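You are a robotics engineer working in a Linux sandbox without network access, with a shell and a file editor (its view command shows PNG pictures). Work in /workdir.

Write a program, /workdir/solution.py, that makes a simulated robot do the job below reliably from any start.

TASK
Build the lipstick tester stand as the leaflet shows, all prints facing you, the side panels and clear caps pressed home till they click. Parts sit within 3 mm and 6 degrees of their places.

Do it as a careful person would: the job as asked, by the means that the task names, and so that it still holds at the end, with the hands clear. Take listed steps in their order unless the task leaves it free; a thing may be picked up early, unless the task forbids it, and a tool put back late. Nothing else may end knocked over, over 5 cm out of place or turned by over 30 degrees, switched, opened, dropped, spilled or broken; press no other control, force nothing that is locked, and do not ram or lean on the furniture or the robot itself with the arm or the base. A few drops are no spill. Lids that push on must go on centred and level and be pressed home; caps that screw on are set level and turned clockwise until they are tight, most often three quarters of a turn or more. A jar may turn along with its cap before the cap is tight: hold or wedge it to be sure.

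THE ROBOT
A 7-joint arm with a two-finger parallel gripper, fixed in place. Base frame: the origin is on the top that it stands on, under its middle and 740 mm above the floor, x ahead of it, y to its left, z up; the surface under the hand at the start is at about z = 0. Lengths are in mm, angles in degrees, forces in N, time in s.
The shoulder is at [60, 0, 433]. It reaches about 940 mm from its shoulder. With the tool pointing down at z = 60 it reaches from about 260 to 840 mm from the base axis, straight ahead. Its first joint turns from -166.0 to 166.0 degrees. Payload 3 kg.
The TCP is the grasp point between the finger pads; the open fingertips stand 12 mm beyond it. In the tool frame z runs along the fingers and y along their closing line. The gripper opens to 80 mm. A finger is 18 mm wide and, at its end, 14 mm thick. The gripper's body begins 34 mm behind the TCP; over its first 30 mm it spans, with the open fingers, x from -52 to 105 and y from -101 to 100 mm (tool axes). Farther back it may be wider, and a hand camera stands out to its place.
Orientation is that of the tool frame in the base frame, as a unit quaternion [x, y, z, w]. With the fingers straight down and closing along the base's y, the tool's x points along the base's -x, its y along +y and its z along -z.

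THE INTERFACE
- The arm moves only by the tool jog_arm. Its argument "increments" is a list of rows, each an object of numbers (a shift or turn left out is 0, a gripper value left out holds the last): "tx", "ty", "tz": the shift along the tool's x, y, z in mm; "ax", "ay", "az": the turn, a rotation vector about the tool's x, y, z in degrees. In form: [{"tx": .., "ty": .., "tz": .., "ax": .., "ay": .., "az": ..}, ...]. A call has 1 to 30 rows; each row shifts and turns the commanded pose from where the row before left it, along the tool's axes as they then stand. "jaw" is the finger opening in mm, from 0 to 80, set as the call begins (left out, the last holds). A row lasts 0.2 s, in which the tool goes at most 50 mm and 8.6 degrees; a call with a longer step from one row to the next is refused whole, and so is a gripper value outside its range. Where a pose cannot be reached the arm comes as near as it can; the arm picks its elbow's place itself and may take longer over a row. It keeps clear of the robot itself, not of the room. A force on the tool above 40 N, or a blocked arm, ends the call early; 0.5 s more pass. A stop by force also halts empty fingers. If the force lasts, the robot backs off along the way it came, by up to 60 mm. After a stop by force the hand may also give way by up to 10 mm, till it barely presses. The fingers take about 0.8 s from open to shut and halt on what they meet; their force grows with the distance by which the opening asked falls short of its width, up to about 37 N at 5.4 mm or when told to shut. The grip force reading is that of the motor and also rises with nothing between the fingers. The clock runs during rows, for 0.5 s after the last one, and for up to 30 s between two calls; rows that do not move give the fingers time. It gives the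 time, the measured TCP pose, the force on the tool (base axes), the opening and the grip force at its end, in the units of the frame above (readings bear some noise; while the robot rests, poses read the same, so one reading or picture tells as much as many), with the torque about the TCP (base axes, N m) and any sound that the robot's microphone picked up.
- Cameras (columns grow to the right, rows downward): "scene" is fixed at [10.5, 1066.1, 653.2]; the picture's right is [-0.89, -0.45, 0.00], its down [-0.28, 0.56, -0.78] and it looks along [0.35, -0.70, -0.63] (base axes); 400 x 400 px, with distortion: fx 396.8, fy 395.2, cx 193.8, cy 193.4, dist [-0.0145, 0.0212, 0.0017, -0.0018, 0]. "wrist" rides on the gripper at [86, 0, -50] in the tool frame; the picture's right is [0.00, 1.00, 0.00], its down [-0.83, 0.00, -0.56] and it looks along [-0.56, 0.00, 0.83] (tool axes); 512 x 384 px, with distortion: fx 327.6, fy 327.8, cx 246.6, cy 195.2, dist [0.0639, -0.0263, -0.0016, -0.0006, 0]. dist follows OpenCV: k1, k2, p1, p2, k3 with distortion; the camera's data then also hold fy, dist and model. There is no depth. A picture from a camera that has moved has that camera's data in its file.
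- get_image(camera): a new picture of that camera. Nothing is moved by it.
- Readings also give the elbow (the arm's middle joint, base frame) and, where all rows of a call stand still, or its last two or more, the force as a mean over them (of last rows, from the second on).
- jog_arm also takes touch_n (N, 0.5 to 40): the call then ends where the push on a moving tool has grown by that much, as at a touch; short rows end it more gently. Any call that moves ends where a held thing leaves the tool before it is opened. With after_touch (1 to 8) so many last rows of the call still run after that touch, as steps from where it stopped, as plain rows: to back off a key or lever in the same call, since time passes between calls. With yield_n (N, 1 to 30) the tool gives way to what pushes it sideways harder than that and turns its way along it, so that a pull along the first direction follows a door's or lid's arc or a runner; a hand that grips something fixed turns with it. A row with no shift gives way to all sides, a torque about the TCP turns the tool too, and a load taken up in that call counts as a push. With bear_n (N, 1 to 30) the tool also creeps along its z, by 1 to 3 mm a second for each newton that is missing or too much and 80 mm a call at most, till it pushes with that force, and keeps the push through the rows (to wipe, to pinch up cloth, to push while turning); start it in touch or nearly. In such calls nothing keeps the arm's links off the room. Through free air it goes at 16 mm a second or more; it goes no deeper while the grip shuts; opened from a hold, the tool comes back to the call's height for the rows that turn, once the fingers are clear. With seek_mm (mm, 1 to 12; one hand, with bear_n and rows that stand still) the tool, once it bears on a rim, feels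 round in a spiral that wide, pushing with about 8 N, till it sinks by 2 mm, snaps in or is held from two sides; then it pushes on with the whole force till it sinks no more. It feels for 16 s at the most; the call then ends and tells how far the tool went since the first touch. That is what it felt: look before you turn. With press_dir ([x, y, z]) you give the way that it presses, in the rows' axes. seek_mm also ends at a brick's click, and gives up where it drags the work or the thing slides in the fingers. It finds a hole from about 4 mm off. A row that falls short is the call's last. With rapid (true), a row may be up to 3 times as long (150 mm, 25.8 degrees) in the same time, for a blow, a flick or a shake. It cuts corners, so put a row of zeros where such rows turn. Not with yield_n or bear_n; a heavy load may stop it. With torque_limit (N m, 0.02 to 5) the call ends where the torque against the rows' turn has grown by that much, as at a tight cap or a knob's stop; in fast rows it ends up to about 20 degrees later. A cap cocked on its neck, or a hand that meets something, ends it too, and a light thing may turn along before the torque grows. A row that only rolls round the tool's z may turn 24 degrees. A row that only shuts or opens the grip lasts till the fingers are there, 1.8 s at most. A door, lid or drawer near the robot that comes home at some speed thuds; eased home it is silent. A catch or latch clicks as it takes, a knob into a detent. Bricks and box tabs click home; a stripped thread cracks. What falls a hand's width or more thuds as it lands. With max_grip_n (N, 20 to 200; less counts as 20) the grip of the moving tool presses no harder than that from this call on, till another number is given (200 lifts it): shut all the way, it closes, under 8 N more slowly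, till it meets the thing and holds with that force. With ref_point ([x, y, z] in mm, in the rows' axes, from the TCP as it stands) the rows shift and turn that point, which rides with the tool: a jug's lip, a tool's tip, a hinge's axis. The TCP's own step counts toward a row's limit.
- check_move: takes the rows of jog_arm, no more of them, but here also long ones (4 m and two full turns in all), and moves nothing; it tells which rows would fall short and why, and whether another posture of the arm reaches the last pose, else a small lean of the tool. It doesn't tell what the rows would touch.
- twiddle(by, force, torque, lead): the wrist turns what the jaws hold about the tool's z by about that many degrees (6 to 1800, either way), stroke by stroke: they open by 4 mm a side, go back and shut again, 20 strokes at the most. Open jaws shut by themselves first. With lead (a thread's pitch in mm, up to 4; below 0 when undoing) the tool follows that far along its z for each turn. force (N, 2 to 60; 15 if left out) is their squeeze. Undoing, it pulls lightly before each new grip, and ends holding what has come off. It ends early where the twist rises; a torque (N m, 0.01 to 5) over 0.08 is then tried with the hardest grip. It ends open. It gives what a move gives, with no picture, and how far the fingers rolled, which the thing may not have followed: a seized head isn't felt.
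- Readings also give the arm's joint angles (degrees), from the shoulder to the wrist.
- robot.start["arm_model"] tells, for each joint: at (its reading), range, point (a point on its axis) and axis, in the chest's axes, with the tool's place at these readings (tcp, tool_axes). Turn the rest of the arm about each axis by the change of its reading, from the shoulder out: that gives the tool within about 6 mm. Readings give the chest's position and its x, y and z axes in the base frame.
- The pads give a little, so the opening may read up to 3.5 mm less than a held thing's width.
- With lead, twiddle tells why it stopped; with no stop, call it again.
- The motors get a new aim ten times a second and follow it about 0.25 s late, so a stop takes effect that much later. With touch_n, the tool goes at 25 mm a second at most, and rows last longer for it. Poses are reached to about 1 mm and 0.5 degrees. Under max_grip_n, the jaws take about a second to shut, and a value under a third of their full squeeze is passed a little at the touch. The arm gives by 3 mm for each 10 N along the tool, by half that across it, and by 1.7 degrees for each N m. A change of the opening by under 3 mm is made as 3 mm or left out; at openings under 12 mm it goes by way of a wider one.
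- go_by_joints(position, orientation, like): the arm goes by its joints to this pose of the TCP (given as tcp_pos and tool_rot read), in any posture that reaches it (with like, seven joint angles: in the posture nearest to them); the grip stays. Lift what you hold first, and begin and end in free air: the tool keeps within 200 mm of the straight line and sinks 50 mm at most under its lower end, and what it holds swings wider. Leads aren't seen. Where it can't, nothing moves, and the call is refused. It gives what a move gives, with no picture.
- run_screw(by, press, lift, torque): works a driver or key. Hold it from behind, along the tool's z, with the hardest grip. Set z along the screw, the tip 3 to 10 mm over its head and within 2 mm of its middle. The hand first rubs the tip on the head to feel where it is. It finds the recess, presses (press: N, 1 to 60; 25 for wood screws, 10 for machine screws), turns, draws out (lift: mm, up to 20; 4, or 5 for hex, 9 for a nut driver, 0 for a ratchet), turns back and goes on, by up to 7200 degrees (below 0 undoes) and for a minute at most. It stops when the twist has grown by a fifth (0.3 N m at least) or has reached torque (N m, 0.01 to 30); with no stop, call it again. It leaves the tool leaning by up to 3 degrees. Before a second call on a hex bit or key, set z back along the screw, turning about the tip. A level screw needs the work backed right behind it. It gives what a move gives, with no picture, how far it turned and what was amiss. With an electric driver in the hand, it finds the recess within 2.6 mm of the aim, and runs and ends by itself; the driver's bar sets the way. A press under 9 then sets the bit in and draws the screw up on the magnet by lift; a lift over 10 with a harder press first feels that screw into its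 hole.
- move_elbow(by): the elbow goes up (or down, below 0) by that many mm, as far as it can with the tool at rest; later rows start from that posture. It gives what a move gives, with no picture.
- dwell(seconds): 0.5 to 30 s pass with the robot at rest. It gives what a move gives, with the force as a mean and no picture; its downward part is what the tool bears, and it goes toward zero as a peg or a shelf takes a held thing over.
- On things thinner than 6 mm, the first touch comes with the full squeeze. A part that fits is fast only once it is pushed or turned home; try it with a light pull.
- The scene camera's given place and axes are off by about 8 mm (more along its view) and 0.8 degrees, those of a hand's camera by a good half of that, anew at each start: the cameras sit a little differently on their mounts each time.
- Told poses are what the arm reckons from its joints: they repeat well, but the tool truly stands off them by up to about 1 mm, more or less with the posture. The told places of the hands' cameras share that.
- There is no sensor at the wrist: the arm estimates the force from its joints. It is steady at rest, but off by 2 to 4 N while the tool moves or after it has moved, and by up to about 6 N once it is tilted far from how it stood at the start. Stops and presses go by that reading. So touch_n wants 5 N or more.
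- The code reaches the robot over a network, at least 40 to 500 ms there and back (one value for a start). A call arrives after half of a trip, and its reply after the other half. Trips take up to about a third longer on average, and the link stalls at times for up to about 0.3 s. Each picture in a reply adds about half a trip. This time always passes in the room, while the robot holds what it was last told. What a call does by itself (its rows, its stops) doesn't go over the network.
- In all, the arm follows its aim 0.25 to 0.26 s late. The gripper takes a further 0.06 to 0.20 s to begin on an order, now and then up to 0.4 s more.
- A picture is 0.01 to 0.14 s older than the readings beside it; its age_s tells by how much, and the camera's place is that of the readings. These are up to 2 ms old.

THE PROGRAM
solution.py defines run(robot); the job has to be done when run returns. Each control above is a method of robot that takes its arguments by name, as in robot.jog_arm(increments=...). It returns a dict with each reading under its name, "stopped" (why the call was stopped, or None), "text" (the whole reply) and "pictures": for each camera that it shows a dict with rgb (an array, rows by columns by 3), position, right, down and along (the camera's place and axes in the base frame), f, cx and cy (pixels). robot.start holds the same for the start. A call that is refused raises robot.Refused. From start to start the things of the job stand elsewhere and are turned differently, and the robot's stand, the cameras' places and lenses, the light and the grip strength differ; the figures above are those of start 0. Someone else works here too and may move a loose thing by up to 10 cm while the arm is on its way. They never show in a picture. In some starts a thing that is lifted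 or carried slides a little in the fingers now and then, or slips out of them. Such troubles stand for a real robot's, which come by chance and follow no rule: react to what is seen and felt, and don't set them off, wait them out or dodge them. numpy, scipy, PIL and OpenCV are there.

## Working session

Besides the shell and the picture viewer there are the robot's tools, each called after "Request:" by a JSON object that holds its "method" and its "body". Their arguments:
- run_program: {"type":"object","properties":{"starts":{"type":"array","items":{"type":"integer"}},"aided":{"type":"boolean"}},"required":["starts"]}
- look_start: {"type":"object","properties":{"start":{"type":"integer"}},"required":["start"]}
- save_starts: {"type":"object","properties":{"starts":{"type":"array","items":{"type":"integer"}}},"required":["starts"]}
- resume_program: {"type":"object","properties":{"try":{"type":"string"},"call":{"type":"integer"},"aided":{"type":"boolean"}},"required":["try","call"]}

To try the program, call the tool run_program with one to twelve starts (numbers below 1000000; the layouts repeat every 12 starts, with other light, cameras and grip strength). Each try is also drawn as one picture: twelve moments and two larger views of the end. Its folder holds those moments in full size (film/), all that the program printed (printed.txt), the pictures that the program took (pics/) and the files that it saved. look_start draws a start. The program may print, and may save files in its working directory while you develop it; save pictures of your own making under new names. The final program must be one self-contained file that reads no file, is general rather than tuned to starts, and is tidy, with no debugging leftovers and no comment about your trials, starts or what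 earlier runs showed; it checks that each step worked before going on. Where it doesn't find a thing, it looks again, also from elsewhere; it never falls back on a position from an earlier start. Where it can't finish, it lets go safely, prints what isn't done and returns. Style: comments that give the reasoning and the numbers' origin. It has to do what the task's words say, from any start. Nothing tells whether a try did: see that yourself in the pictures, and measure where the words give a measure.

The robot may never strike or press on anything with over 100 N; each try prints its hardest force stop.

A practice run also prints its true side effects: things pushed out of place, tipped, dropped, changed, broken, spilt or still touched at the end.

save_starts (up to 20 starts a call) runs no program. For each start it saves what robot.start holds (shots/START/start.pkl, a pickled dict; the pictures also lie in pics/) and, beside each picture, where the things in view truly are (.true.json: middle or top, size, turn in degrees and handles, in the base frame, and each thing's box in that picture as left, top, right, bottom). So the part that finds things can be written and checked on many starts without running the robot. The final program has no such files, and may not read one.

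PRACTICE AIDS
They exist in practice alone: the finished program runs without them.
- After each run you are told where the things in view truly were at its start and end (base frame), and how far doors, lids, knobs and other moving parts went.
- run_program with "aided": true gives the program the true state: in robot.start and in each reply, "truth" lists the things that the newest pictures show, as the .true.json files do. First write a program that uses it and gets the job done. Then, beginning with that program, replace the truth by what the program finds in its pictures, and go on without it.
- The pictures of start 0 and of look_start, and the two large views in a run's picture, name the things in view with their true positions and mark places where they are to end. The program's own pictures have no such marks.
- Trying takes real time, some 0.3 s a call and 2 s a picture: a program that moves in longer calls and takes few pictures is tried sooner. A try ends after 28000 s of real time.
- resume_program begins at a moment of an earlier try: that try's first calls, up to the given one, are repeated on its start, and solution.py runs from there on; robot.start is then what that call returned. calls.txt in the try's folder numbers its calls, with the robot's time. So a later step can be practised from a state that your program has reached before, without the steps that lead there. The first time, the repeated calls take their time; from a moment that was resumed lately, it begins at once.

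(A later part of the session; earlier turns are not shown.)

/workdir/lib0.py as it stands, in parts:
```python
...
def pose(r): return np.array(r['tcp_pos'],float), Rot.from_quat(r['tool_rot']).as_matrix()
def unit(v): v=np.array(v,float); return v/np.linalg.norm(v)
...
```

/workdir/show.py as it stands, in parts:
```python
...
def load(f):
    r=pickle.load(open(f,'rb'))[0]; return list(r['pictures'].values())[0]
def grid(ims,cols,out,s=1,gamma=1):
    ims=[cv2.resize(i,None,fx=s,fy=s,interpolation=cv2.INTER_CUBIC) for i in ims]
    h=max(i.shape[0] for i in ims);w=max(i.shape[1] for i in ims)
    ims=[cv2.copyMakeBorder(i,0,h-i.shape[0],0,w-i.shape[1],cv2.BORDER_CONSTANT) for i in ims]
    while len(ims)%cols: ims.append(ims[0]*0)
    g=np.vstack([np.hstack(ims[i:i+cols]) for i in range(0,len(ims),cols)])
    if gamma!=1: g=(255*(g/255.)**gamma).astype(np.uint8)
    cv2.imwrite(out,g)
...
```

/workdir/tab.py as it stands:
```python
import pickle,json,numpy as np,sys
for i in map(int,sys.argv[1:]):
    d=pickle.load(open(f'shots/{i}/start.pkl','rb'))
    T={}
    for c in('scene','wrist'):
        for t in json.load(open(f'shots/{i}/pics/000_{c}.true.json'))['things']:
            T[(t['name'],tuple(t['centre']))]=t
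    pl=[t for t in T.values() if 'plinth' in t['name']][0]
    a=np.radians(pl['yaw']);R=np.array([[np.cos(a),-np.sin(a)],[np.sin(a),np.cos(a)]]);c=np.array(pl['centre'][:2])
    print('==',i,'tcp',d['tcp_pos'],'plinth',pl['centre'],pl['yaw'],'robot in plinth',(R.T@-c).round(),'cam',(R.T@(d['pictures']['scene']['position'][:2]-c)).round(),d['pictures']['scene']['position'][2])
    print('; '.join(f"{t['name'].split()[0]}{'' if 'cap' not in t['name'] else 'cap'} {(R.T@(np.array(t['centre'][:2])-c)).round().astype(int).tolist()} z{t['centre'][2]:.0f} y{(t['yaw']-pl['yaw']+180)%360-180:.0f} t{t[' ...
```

```bash
cd /workdir; python3 tab.py 12 13 19 | cut -c1-700; python3 - <<'E'
import pickle,json,numpy as np
for i in range(24):
    d=pickle.load(open(f'shots/{i}/start.pkl','rb'))
    T={(t['name'],tuple(t['centre'])) for c in('scene','wrist') for t in json.load(open(f'shots/{i}/pics/000_{c}.true.json'))['things']}
    r=sorted((round(np.hypot(c[0]-60,c[1])),n[:6]) for n,c in T)
    w=d['pictures']['wrist']
    print(i,d['chest position'],r[:2],r[-2:],w['f'],w['cx'],w['cy'],w['dist'][:2], d['arm_model']['point'][0])
E
cat > geo.py <<'E'
import numpy as np,cv2,pickle
from lib0 import *
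def proj(pic,X):
    C=np.array([pic['right'],pic['down'],pic['along']]); x=(X-pic['position'])@C.T
    u,v=x[...,0]/x[...,2],x[...,1]/x[...,2]; k1,k2,p1,p2,_=pic['dist']; r=u*u+v*v; g=1+k1*r+k2*r*r
    return np.stack([pic['f']*(u*g+2*p1*u*v+p2*(r+2*u*u))+pic['cx'],pic['fy']*(v*g+p1*(r+2*v*v)+2*p2*u*v)+pic['cy']],-1)
def ortho(pic,o,a,b,ra,rb,s=4,grid=10):
    A,Bv=np.meshgrid(np.arange(ra[0],ra[1],1/s),np.arange(rb[0],rb[1],1/s))
    uv=proj(pic,np.array(o)+A[...,None]*np.array(a)+Bv[...,None]*np.array(b)).astype(np.float32)
    im=cv2.remap(np.ascontiguousarray(pic['rgb'][:,:,::-1]),uv[...,0],uv[...,1],cv2.INTER_CUBIC)
    im=(255*(im/255.)**.7).astype(np.uint8); ov=im.copy()
    if grid:
        for x in np.arange(np.ceil(ra[0]/grid)*grid,ra[1],grid):
            cv2.line(ov,(int((x-ra[0])*s),0),(int((x-ra[0])*s),9999),(0,255,0) if x%50 else (0,0,255),1)
            if x%(2*grid)==0: cv2.putText(im,str(int(x)),(int((x-ra[0])*s)-8,12),0,.4,(255,0,0),1)
        for y in np.arange(np.ceil(rb[0]/grid)*grid,rb[1],grid):
            cv2.line(ov,(0,int((y-rb[0])*s)),(9999,int((y-rb[0])*s)),(0,255,0) if y%50 else (0,0,255),1)
            if y%(2*grid)==0: cv2.putText(im,str(int(y)),(0,int((y-rb[0])*s)+4),0,.4,(255,0,0),1)
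        im=cv2.addWeighted(im,.75,ov,.25,0)
    return im
E
python3 - <<'E'
from geo import *; from show import grid
ims=[]
for n,ax in(('s0',0),('s3',0),('s2',1)):
    r,s=pickle.load(open(f'runs/005_start7/{n}.pkl','rb')); p,R=pose(s)
    ims.append(ortho(r['pictures']['scene'],p,R[:,ax],R[:,2],(-80,130) if ax==0 else (-130,130),(-220,30),3))
cv2.imwrite('v/c.png',np.hstack(ims))
E
```

```text
== 12 tcp [475.1, 129.4, 325.3] plinth [381.0, 347.0, 10.0] -90.0 robot in plinth [ 347. -381.] cam [-898. -539.] 933.9
white [20, -183] z9 y2 t0 r382; grey [-3, -126] z9 y0 t0 r433; clearcap [-54, -251] z11 y-98 t90 r422; clearcap [-55, 101] z11 y19 t90 r628; clearcap [-225, 153] z11 y-71 t90 r783; header [294, 2] z104 y-1 t1 r387; ruby [-208, -217] z38 y-139 t0 r579; coral [-305, -246] z38 y-119 t0 r666; peony [-176, 101] z38 y66 t0 r711; violet [-360, -305] z38 y178 t0 r711; cocoa [-188, 53] z38 y125 t0 r689; sand [-364, -101] z38 y-43 t0 r764; stepped [251, -104] z58 y-1 t0 r293; stepped [331, -106] z58 y-1 t0 r275; applicator [-142, -240] z27 y115 t0 r509
== 13 tcp [473.4, -104.2, 325.1] plinth [585.0, 46.0, 10.0] -135.0 robot in plinth [ 446. -381.] cam [-669. -259.] 729.8
white [11, -274] z9 y117 t0 r448; grey [21, -127] z9 y0 t0 r495; clearcap [-125, -177] z11 y178 t90 r607; clearcap [-230, -343] z11 y-17 t90 r677; clearcap [-271, -279] z11 y-12 t90 r724; header [276, 6] z104 y-1 t1 r423; ruby [-135, -122] z38 y-146 t0 r636; coral [-48, 115] z38 y126 t0 r700; peony [-298, 57] z38 y42 t0 r864; violet [-153, -334] z38 y-9 t0 r601; cocoa [-111, -243] z38 y100 t0 r574; sand [-368, 57] z38 y66 t0 r924; stepped [233, -99] z58 y-1 t0 r353; stepped [313, -101] z58 y-1 t0 r310; applicator [134, -247] z27 y-126 t0 r340
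== 19 tcp [184.3, -392.8, 289.6] plinth [334.0, -370.0, 10.0] -180.0 robot in plinth [ 334. -370.] cam [-636. -787.] 1093.3
white [-29, -190] z9 y-3 t0 r405; grey [-4, -112] z9 y-1 t0 r425; clearcap [72, -241] z11 y10 t90 r292; clearcap [-391, -33] z11 y-67 t90 r799; clearcap [-280, -289] z11 y-48 t90 r619; header [291, 19] z104 y0 t1 r391; ruby [-382, 43] z38 y-135 t0 r827; coral [-171, 98] z38 y-1 t0 r689; peony [-331, 176] z38 y-19 t0 r860; violet [-372, -230] z38 y20 t0 r720; cocoa [-394, -179] z38 y-40 t0 r753; sand [-130, -262] z38 y10 t0 r476; stepped [251, -88] z58 y0 t0 r294; stepped [331, -88] z58 y0 t0 r282; applicator [153, -270] z27 y-58 t0 r207
0 [0.2, -0.2, 433.1] [(216, 'steppe'), (237, 'steppe')] [(743, 'clear '), (744, 'sand t')] 327.6 246.6 195.2 [ 0.0639 -0.0263] [60.0, 0.0, 0.0]
1 [0.0, -0.0, 432.9] [(254, 'steppe'), (285, 'applic')] [(806, 'peony '), (867, 'sand t')] 327.6 246.6 195.2 [ 0.0639 -0.0263] [60.0, 0.0, 0.0]
2 [0.1, 0.1, 433.0] [(281, 'steppe'), (329, 'steppe')] [(826, 'violet'), (862, 'coral ')] 327.6 246.6 195.2 [ 0.0639 -0.0263] [60.0, 0.0, 0.0]
3 [-0.0, -0.2, 433.1] [(154, 'applic'), (258, 'steppe')] [(742, 'clear '), (823, 'cocoa ')] 327.6 246.6 195.2 [ 0.0639 -0.0263] [60.0, 0.0, 0.0]
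4 [-0.0, -0.0, 432.7] [(199, 'applic'), (314, 'steppe')] [(840, 'peony '), (854, 'coral ')] 327.6 246.6 195.2 [ 0.0639 -0.0263] [60.0, 0.0, 0.0]
5 [0.0, -0.0, 433.1] [(272, 'applic'), (272, 'steppe')] [(799, 'coral '), (810, 'violet')] 327.6 246.6 195.2 [ 0.0639 -0.0263] [60.0, 0.0, 0.0]
6 [0.1, 0.0, 433.1] [(159, 'applic'), (211, 'steppe')] [(777, 'violet'), (805, 'peony ')] 327.6 246.6 195.2 [ 0.0639 -0.0263] [60.0, 0.0, 0.0]
7 [-0.1, 0.1, 433.0] [(157, 'applic'), (240, 'clear ')] [(775, 'ruby t'), (815, 'peony ')] 327.6 246.6 195.2 [ 0.0639 -0.0263] [60.0, 0.0, 0.0]
8 [-0.1, 0.1, 433.0] [(202, 'grey t'), (266, 'steppe')] [(754, 'ruby t'), (841, 'coral ')] 327.6 246.6 195.2 [ 0.0639 -0.0263] [60.0, 0.0, 0.0]
9 [0.1, 0.0, 432.9] [(203, 'applic'), (285, 'steppe')] [(748, 'sand t'), (800, 'clear ')] 327.6 246.6 195.2 [ 0.0639 -0.0263] [60.0, 0.0, 0.0]
10 [0.1, -0.0, 433.2] [(194, 'applic'), (212, 'white ')] [(718, 'clear '), (769, 'sand t')] 327.6 246.6 195.2 [ 0.0639 -0.0263] [60.0, 0.0, 0.0]
11 [-0.0, -0.0, 433.0] [(290, 'grey t'), (296, 'steppe')] [(818, 'peony '), (836, 'coral ')] 327.6 246.6 195.2 [ 0.0639 -0.0263] [60.0, 0.0, 0.0]
12 [0.0, -0.1, 433.0] [(216, 'steppe'), (237, 'steppe')] [(743, 'clear '), (744, 'sand t')] 327.6 246.6 195.2 [ 0.0639 -0.0263] [60.0, 0.0, 0.0]
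13 [0.1, -0.0, 433.0] [(254, 'steppe'), (285, 'applic')] [(806, 'peony '), (867, 'sand t')] 327.6 246.6 195.2 [ 0.0639 -0.0263] [60.0, 0.0, 0.0]
14 [-0.2, 0.1, 433.2] [(281, 'steppe'), (329, 'steppe')] [(826, 'violet'), (862, 'coral ')] 327.6 246.6 195.2 [ 0.0639 -0.0263] [60.0, 0.0, 0.0]
15 [-0.1, -0.0, 432.9] [(154, 'applic'), (258, 'steppe')] [(742, 'clear '), (823, 'cocoa ')] 327.6 246.6 195.2 [ 0.0639 -0.0263] [60.0, 0.0, 0.0]
16 [0.2, -0.1, 433.0] [(199, 'applic'), (314, 'steppe')] [(840, 'peony '), (854, 'coral ')] 327.6 246.6 195.2 [ 0.0639 -0.0263] [60.0, 0.0, 0.0]
17 [-0.0, -0.0, 433.2] [(272, 'applic'), (272, 'steppe')] [(799, 'coral '), (810, 'violet')] 327.6 246.6 195.2 [ 0.0639 -0.0263] [60.0, 0.0, 0.0]
18 [0.1, 0.0, 433.0] [(159, 'applic'), (211, 'steppe')] [(777, 'violet'), (805, 'peony ')] 327.6 246.6 195.2 [ 0.0639 -0.0263] [60.0, 0.0, 0.0]
19 [0.2, -0.1, 433.1] [(157, 'applic'), (240, 'clear ')] [(775, 'ruby t'), (815, 'peony ')] 327.6 246.6 195.2 [ 0.0639 -0.0263] [60.0, 0.0, 0.0]
20 [-0.0, 0.1, 433.0] [(202, 'grey t'), (266, 'steppe')] [(754, 'ruby t'), (841, 'coral ')] 327.6 246.6 195.2 [ 0.0639 -0.0263] [60.0, 0.0, 0.0]
21 [0.0, 0.1, 433.0] [(203, 'applic'), (285, 'steppe')] [(748, 'sand t'), (800, 'clear ')] 327.6 246.6 195.2 [ 0.0639 -0.0263] [60.0, 0.0, 0.0]
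22 [-0.1, 0.1, 433.0] [(194, 'applic'), (212, 'white ')] [(718, 'clear '), (769, 'sand t')] 327.6 246.6 195.2 [ 0.0639 -0.0263] [60.0, 0.0, 0.0]
23 [0.0, 0.1, 433.0] [(290, 'grey t'), (296, 'steppe')] [(818, 'peony '), (836, 'coral ')] 327.6 246.6 195.2 [ 0.0639 -0.0263] [60.0, 0.0, 0.0]
```

View /workdir/v/c.png

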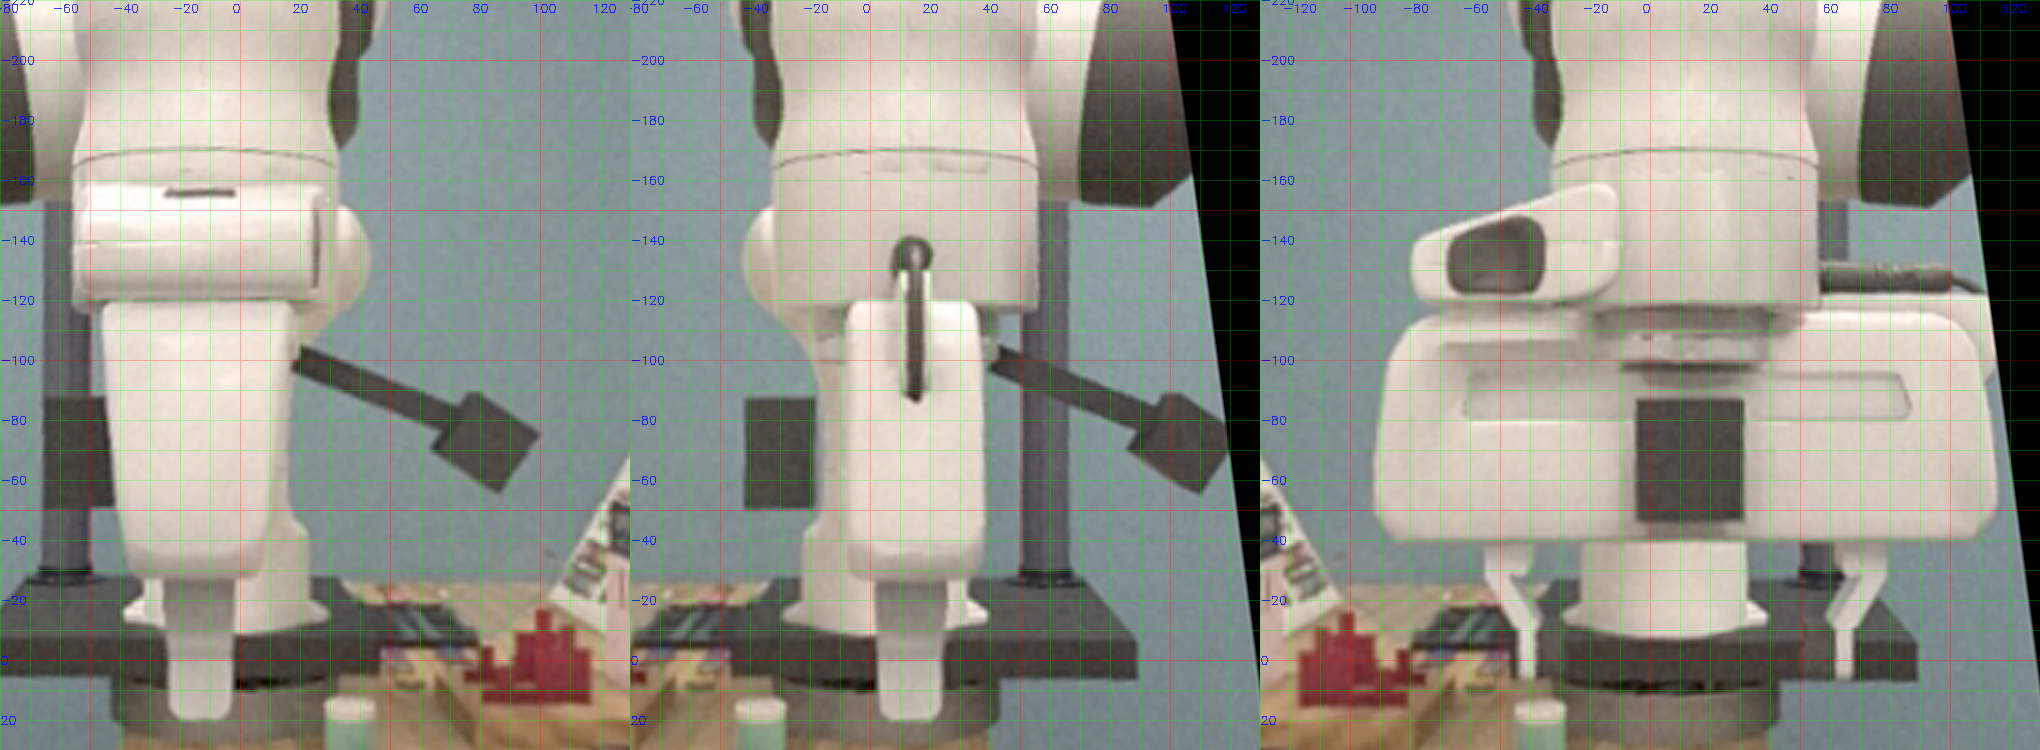

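```bash
cd /workdir; cat > cal0.py <<'E'
from geo import *; from show import load,grid
from scipy.optimize import least_squares
from scipy.ndimage import map_coordinates,gaussian_filter1d
np.set_printoptions(suppress=True,linewidth=200,precision=2)
def Rz(d): return Rot.from_euler('z',d,degrees=True).as_matrix()
def fix(pic,m):
    C=np.array([pic['right'],pic['down'],pic['along']]).T; C=Rot.from_matrix(C).as_matrix()
    q=dict(pic); q['position']=pic['position']+C@m[:3]; C=C@Rot.from_rotvec(m[3:6],degrees=True).as_matrix()
    q['right'],q['down'],q['along']=C.T; return q
def boxsil(cam,h):
    out=[]
    for a in range(3):
        b,c=(a+1)%3,(a+2)%3
        for sb in(-1,1):
            for sc in(-1,1):
                if (cam[b]*sb>h[b])!=(cam[c]*sc>h[c]):
                    n=int(h[a]/3); P=np.zeros((n,3)); P[:,a]=np.linspace(-.95,.95,n); P[:,b]=sb;P[:,c]=sc
                    out.append((P,np.tile(np.eye(3)[a],(n,1))))
    return np.vstack([o[0] for o in out]),np.vstack([o[1] for o in out])
def calib(pics,x):
  for w in (12,6,3,2):
    obs=[]
    for p in pics:
        q=fix(p,x[:6]); R=Rz(x[9]); h=np.array([x[10],x[11],20])/2
        P,T=boxsil(R.T@(q['position']-x[6:9]),h); X=(P*h)@R.T+x[6:9]
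        uv=proj(q,X); t=proj(q,X+T@R.T)-uv; n=t[:,::-1]*[1,-1]; n/=np.linalg.norm(n,axis=1)[:,None]
        n*=np.sign(((uv-proj(q,x[6:9]))*n).sum(1))[:,None]
        ok=(uv[:,0]>8)&(uv[:,0]<503)&(uv[:,1]>8)&(uv[:,1]<295)&(P[:,2]>0); P,uv,n=P[ok],uv[ok],n[ok]
        s=np.arange(-w-2,w+2.01,.25); S=uv[:,None]+s[:,None]*n[:,None]
        g=gaussian_filter1d(map_coordinates(p['rgb'][...,0].astype(float),[S[...,1],S[...,0]],order=1),3,axis=1,order=1)
        i=g[:,4:-4].argmax(1)+4; k=np.arange(len(i)); d=s[i]+.25*.5*(g[k,i-1]-g[k,i+1])/(g[k,i-1]-2*g[k,i]+g[k,i+1]-1e-9)
        obs.append((P,uv+d[:,None]*n,n))
    def res(x,split=False):
        r=[((proj(fix(p,x[:6]),(P*np.array([x[10],x[11],20])/2)@Rz(x[9]).T+x[6:9])-uv)*n).sum(1) for p,(P,uv,n) in zip(pics,obs)]
        return r if split else np.concatenate(r+[[(x[8]-10)*5]])
    x=least_squares(res,x,loss='cauchy',f_scale=w/5).x
    print(x,[round(float(np.median(abs(r))),2) for r in res(x,1)])
  return x
if __name__=='__main__':
    pics=[load(f'runs/004_start0/a{i}.pkl') for i in (0,1,2,3,4,5,10,11,16)]
    x=calib(pics,np.array([0,0,0,0,0,0,381,347,10,-90,287,144.])); np.save('cal0.npy',x)
    R=Rz(x[9]); o=np.array([x[6],x[7],20]); F=lambda i:fix(load(f'runs/004_start0/a{i}.pkl'),x[:6])
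    a=ortho(F(4),o,R[:,0],R[:,1],(-150,-70),(-80,80),6); b=ortho(F(5),o,R[:,0],R[:,1],(40,150),(-80,80),6)
    c=ortho(F(9),[198,327,18],Rz(-88)[:,1],Rz(-88)[:,0],(-25,25),(-115,45),6);d=ortho(F(12),[198,327,18],Rz(-88)[:,1],Rz(-88)[:,0],(-25,25),(-115,45),6)
    cv2.imwrite('v/c.png',np.hstack([a,b,c,d]))
    a=ortho(F(7),[277,96+3,0],Rz(-91)[:,1],[0,0,-1],(-60,60),(-110,0),6)
    b=ortho(F(15),[164,555,0],Rz(70)[:,1],[0,0,-1],(-20,20),(-110,0),6)
    c=ortho(F(14),[164,555,0],Rz(72)[:,1],[0,0,-1],(-20,20),(-110,0),6)
    d=ortho(F(10),np.array([198,327,0])-Rz(-88)[:,1]*17,[0,0,-1],Rz(-88)[:,0],(-25,5),(-110,0),6)
    cv2.imwrite('v/d.png',np.hstack([a,b,c,d]))
E
python3 cal0.py
```

```text
[ -1.18   0.75  -6.56   0.7   -0.37   0.04 380.85 346.75  10.25 -90.28 286.41 143.59] [0.53, 0.26, 0.26, 0.34, 0.8, 0.61, 0.14, 0.18, 0.82]
[ -1.43  -4.59  -6.84  -0.15  -0.32  -0.23 380.81 346.72   9.81 -89.91 286.64 143.8 ] [0.32, 0.16, 0.18, 0.13, 0.09, 0.14, 0.05, 0.21, 0.06]
[ -1.45  -4.73  -6.84  -0.19  -0.31  -0.23 380.76 346.76   9.98 -89.9  286.52 143.63] [0.28, 0.1, 0.12, 0.12, 0.08, 0.18, 0.06, 0.18, 0.03]
[ -1.45  -4.84  -6.73  -0.21  -0.31  -0.22 380.72 346.77  10.04 -89.9  286.39 143.49] [0.18, 0.07, 0.11, 0.13, 0.08, 0.19, 0.06, 0.17, 0.04]
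```

View /workdir/v/c.png

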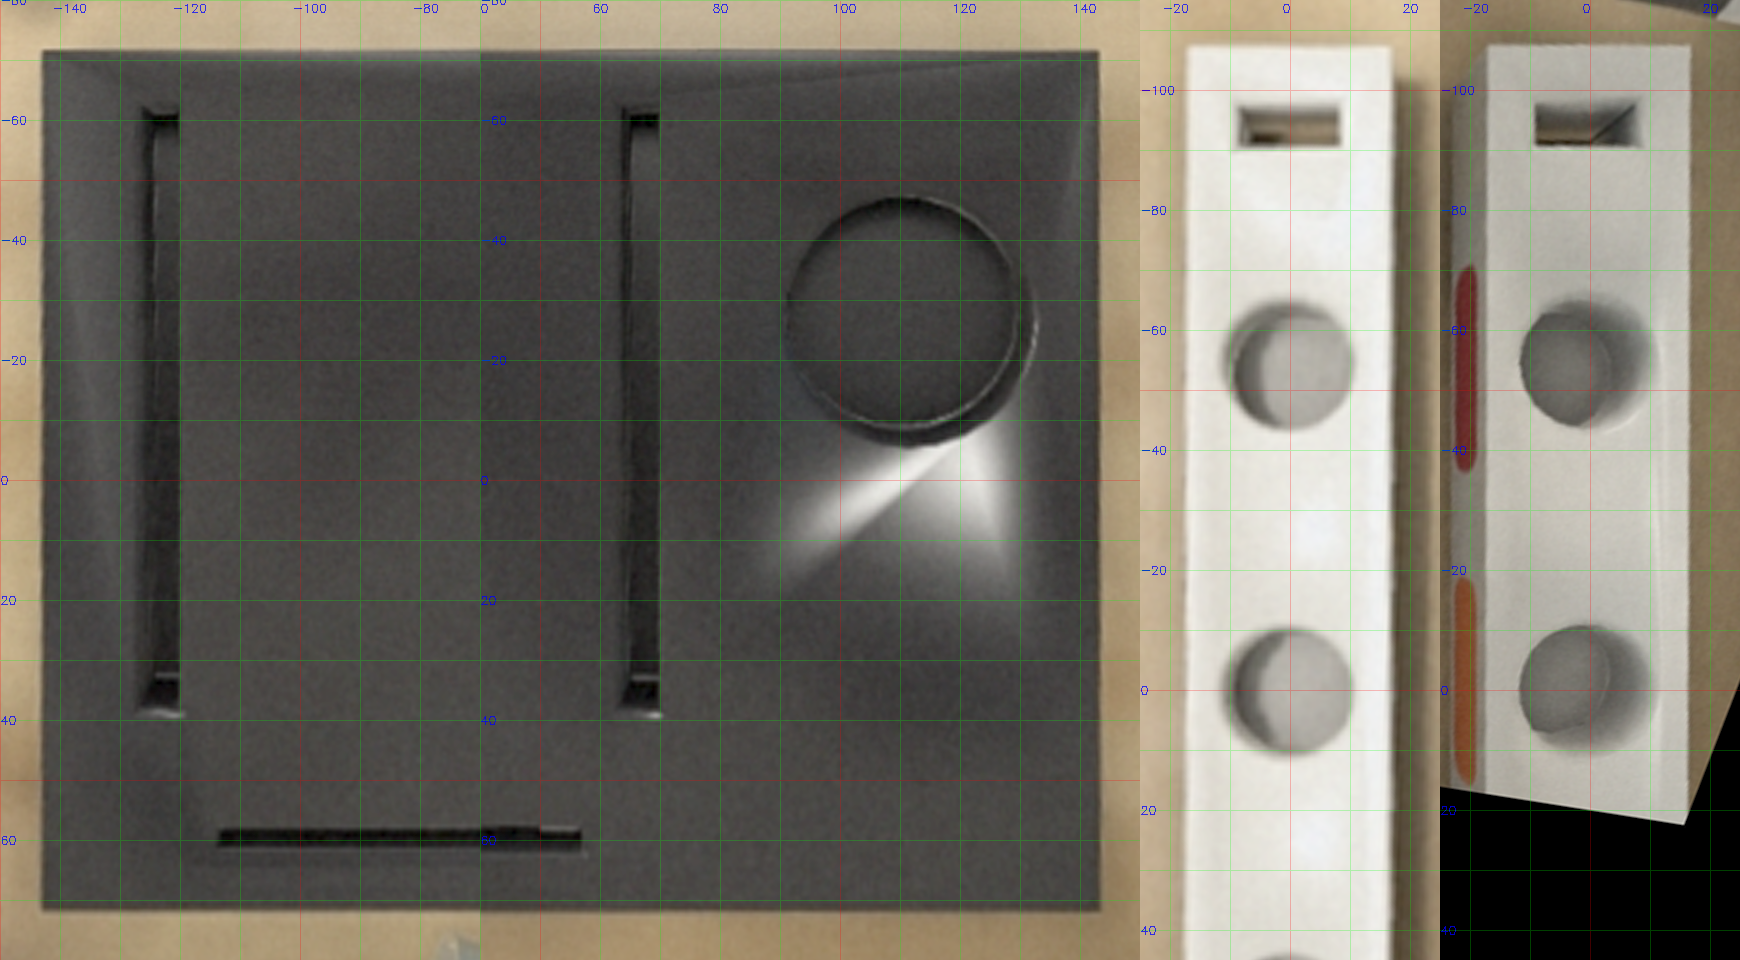

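View /workdir/v/d.png

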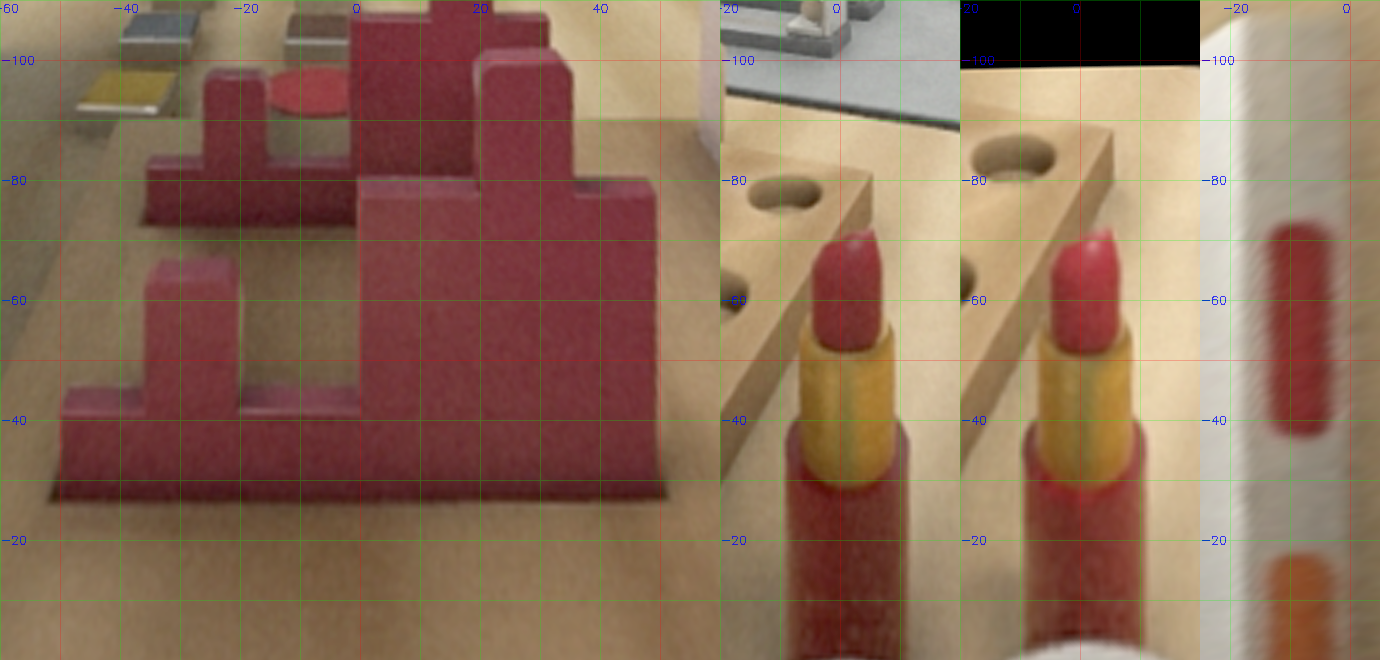

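```bash
cd /workdir; cat > m1.py <<'E'
from cal0 import *
x=np.load('cal0.npy'); F=lambda i:fix(load(f'runs/004_start0/a{i}.pkl'),x[:6]); G=lambda i:fix(load(f'runs/003_start0/a{i}.pkl'),x[:6])
def ray(p,u,v):
    K=np.array([[p['f'],0,p['cx']],[0,p['fy'],p['cy']],[0,0,1]]); a,b=cv2.undistortPoints(np.array([[[u,v]]],float),K,np.array(p['dist']))[0,0]
    return unit(p['along']+a*p['right']+b*p['down'])
def onz(p,u,v,z): d=ray(p,u,v); return p['position']+d*(z-p['position'][2])/d[2]
def tri(obs):
    A=0;b=0
    for p,u,v in obs:
        d=ray(p,u,v);M=np.eye(3)-np.outer(d,d);A=A+M;b=b+M@p['position']
    return np.linalg.solve(A,b)
U=lambda x,y:(511-x/2,383-y/2)
print('leaf bottom',onz(G(0),*U(180,624),2),onz(G(0),*U(906,649),2))
print('leaf top R',tri([(G(0),*U(948,103)),(G(3),*U(1943-1024,950-768))]))
s=pickle.load(open('shots/0/start.pkl','rb'))['pictures']['scene']
print('leaf top R',tri([(G(0),*U(948,103)),(s,247/1.6,64/1.6)]),'L',tri([(G(1),*U(1286-1024,143)),(s,79/1.6,147/1.6)]))
print('plate',onz(F(6),133/1.3,(1430-998)/1.3,60),onz(F(8),(1472-1332)/1.3,(1368-998)/1.3,100),onz(F(11),(1818-1332)/1.3,50/1.3,60),onz(F(9),68/1.3,102/1.3,60))
print([onz(s,u/1.6,v/1.6,100) for u,v in((485,262),(639,283))],onz(s,488/1.6,285/1.6,60))
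ims=[ortho(F(16),[0,0,18],[1,0,0],[0,1,0],(180,440),(500,720),3),ortho(F(8),[0,0,26],[1,0,0],[0,1,0],(150,430),(-70,180),3)]
s=pickle.load(open('shots/9/start.pkl','rb'))['pictures']['scene']
ims.append(ortho(s,[0,0,100],[1,0,0],[0,1,0],(-250,250),(-250,250),1.3,25))
grid(ims,3,'v/c.png')
E
python3 m1.py
```

```text
leaf bottom [531.88 497.44   2.  ] [516.13  74.53   2.  ]
leaf top R [661.93  72.53 265.55]
leaf top R [621.14  94.6  281.83] L [653.92 480.22 278.63]
plate [ 133.99 -157.63   60.  ] [ 146.04 -130.71  100.  ] [143.88 213.93  60.  ] [143.87 210.22  60.  ]
[array([128.37, 230.36, 100.  ]), array([-88.42, 181.9 , 100.  ])] [116.58 230.62  60.  ]
```

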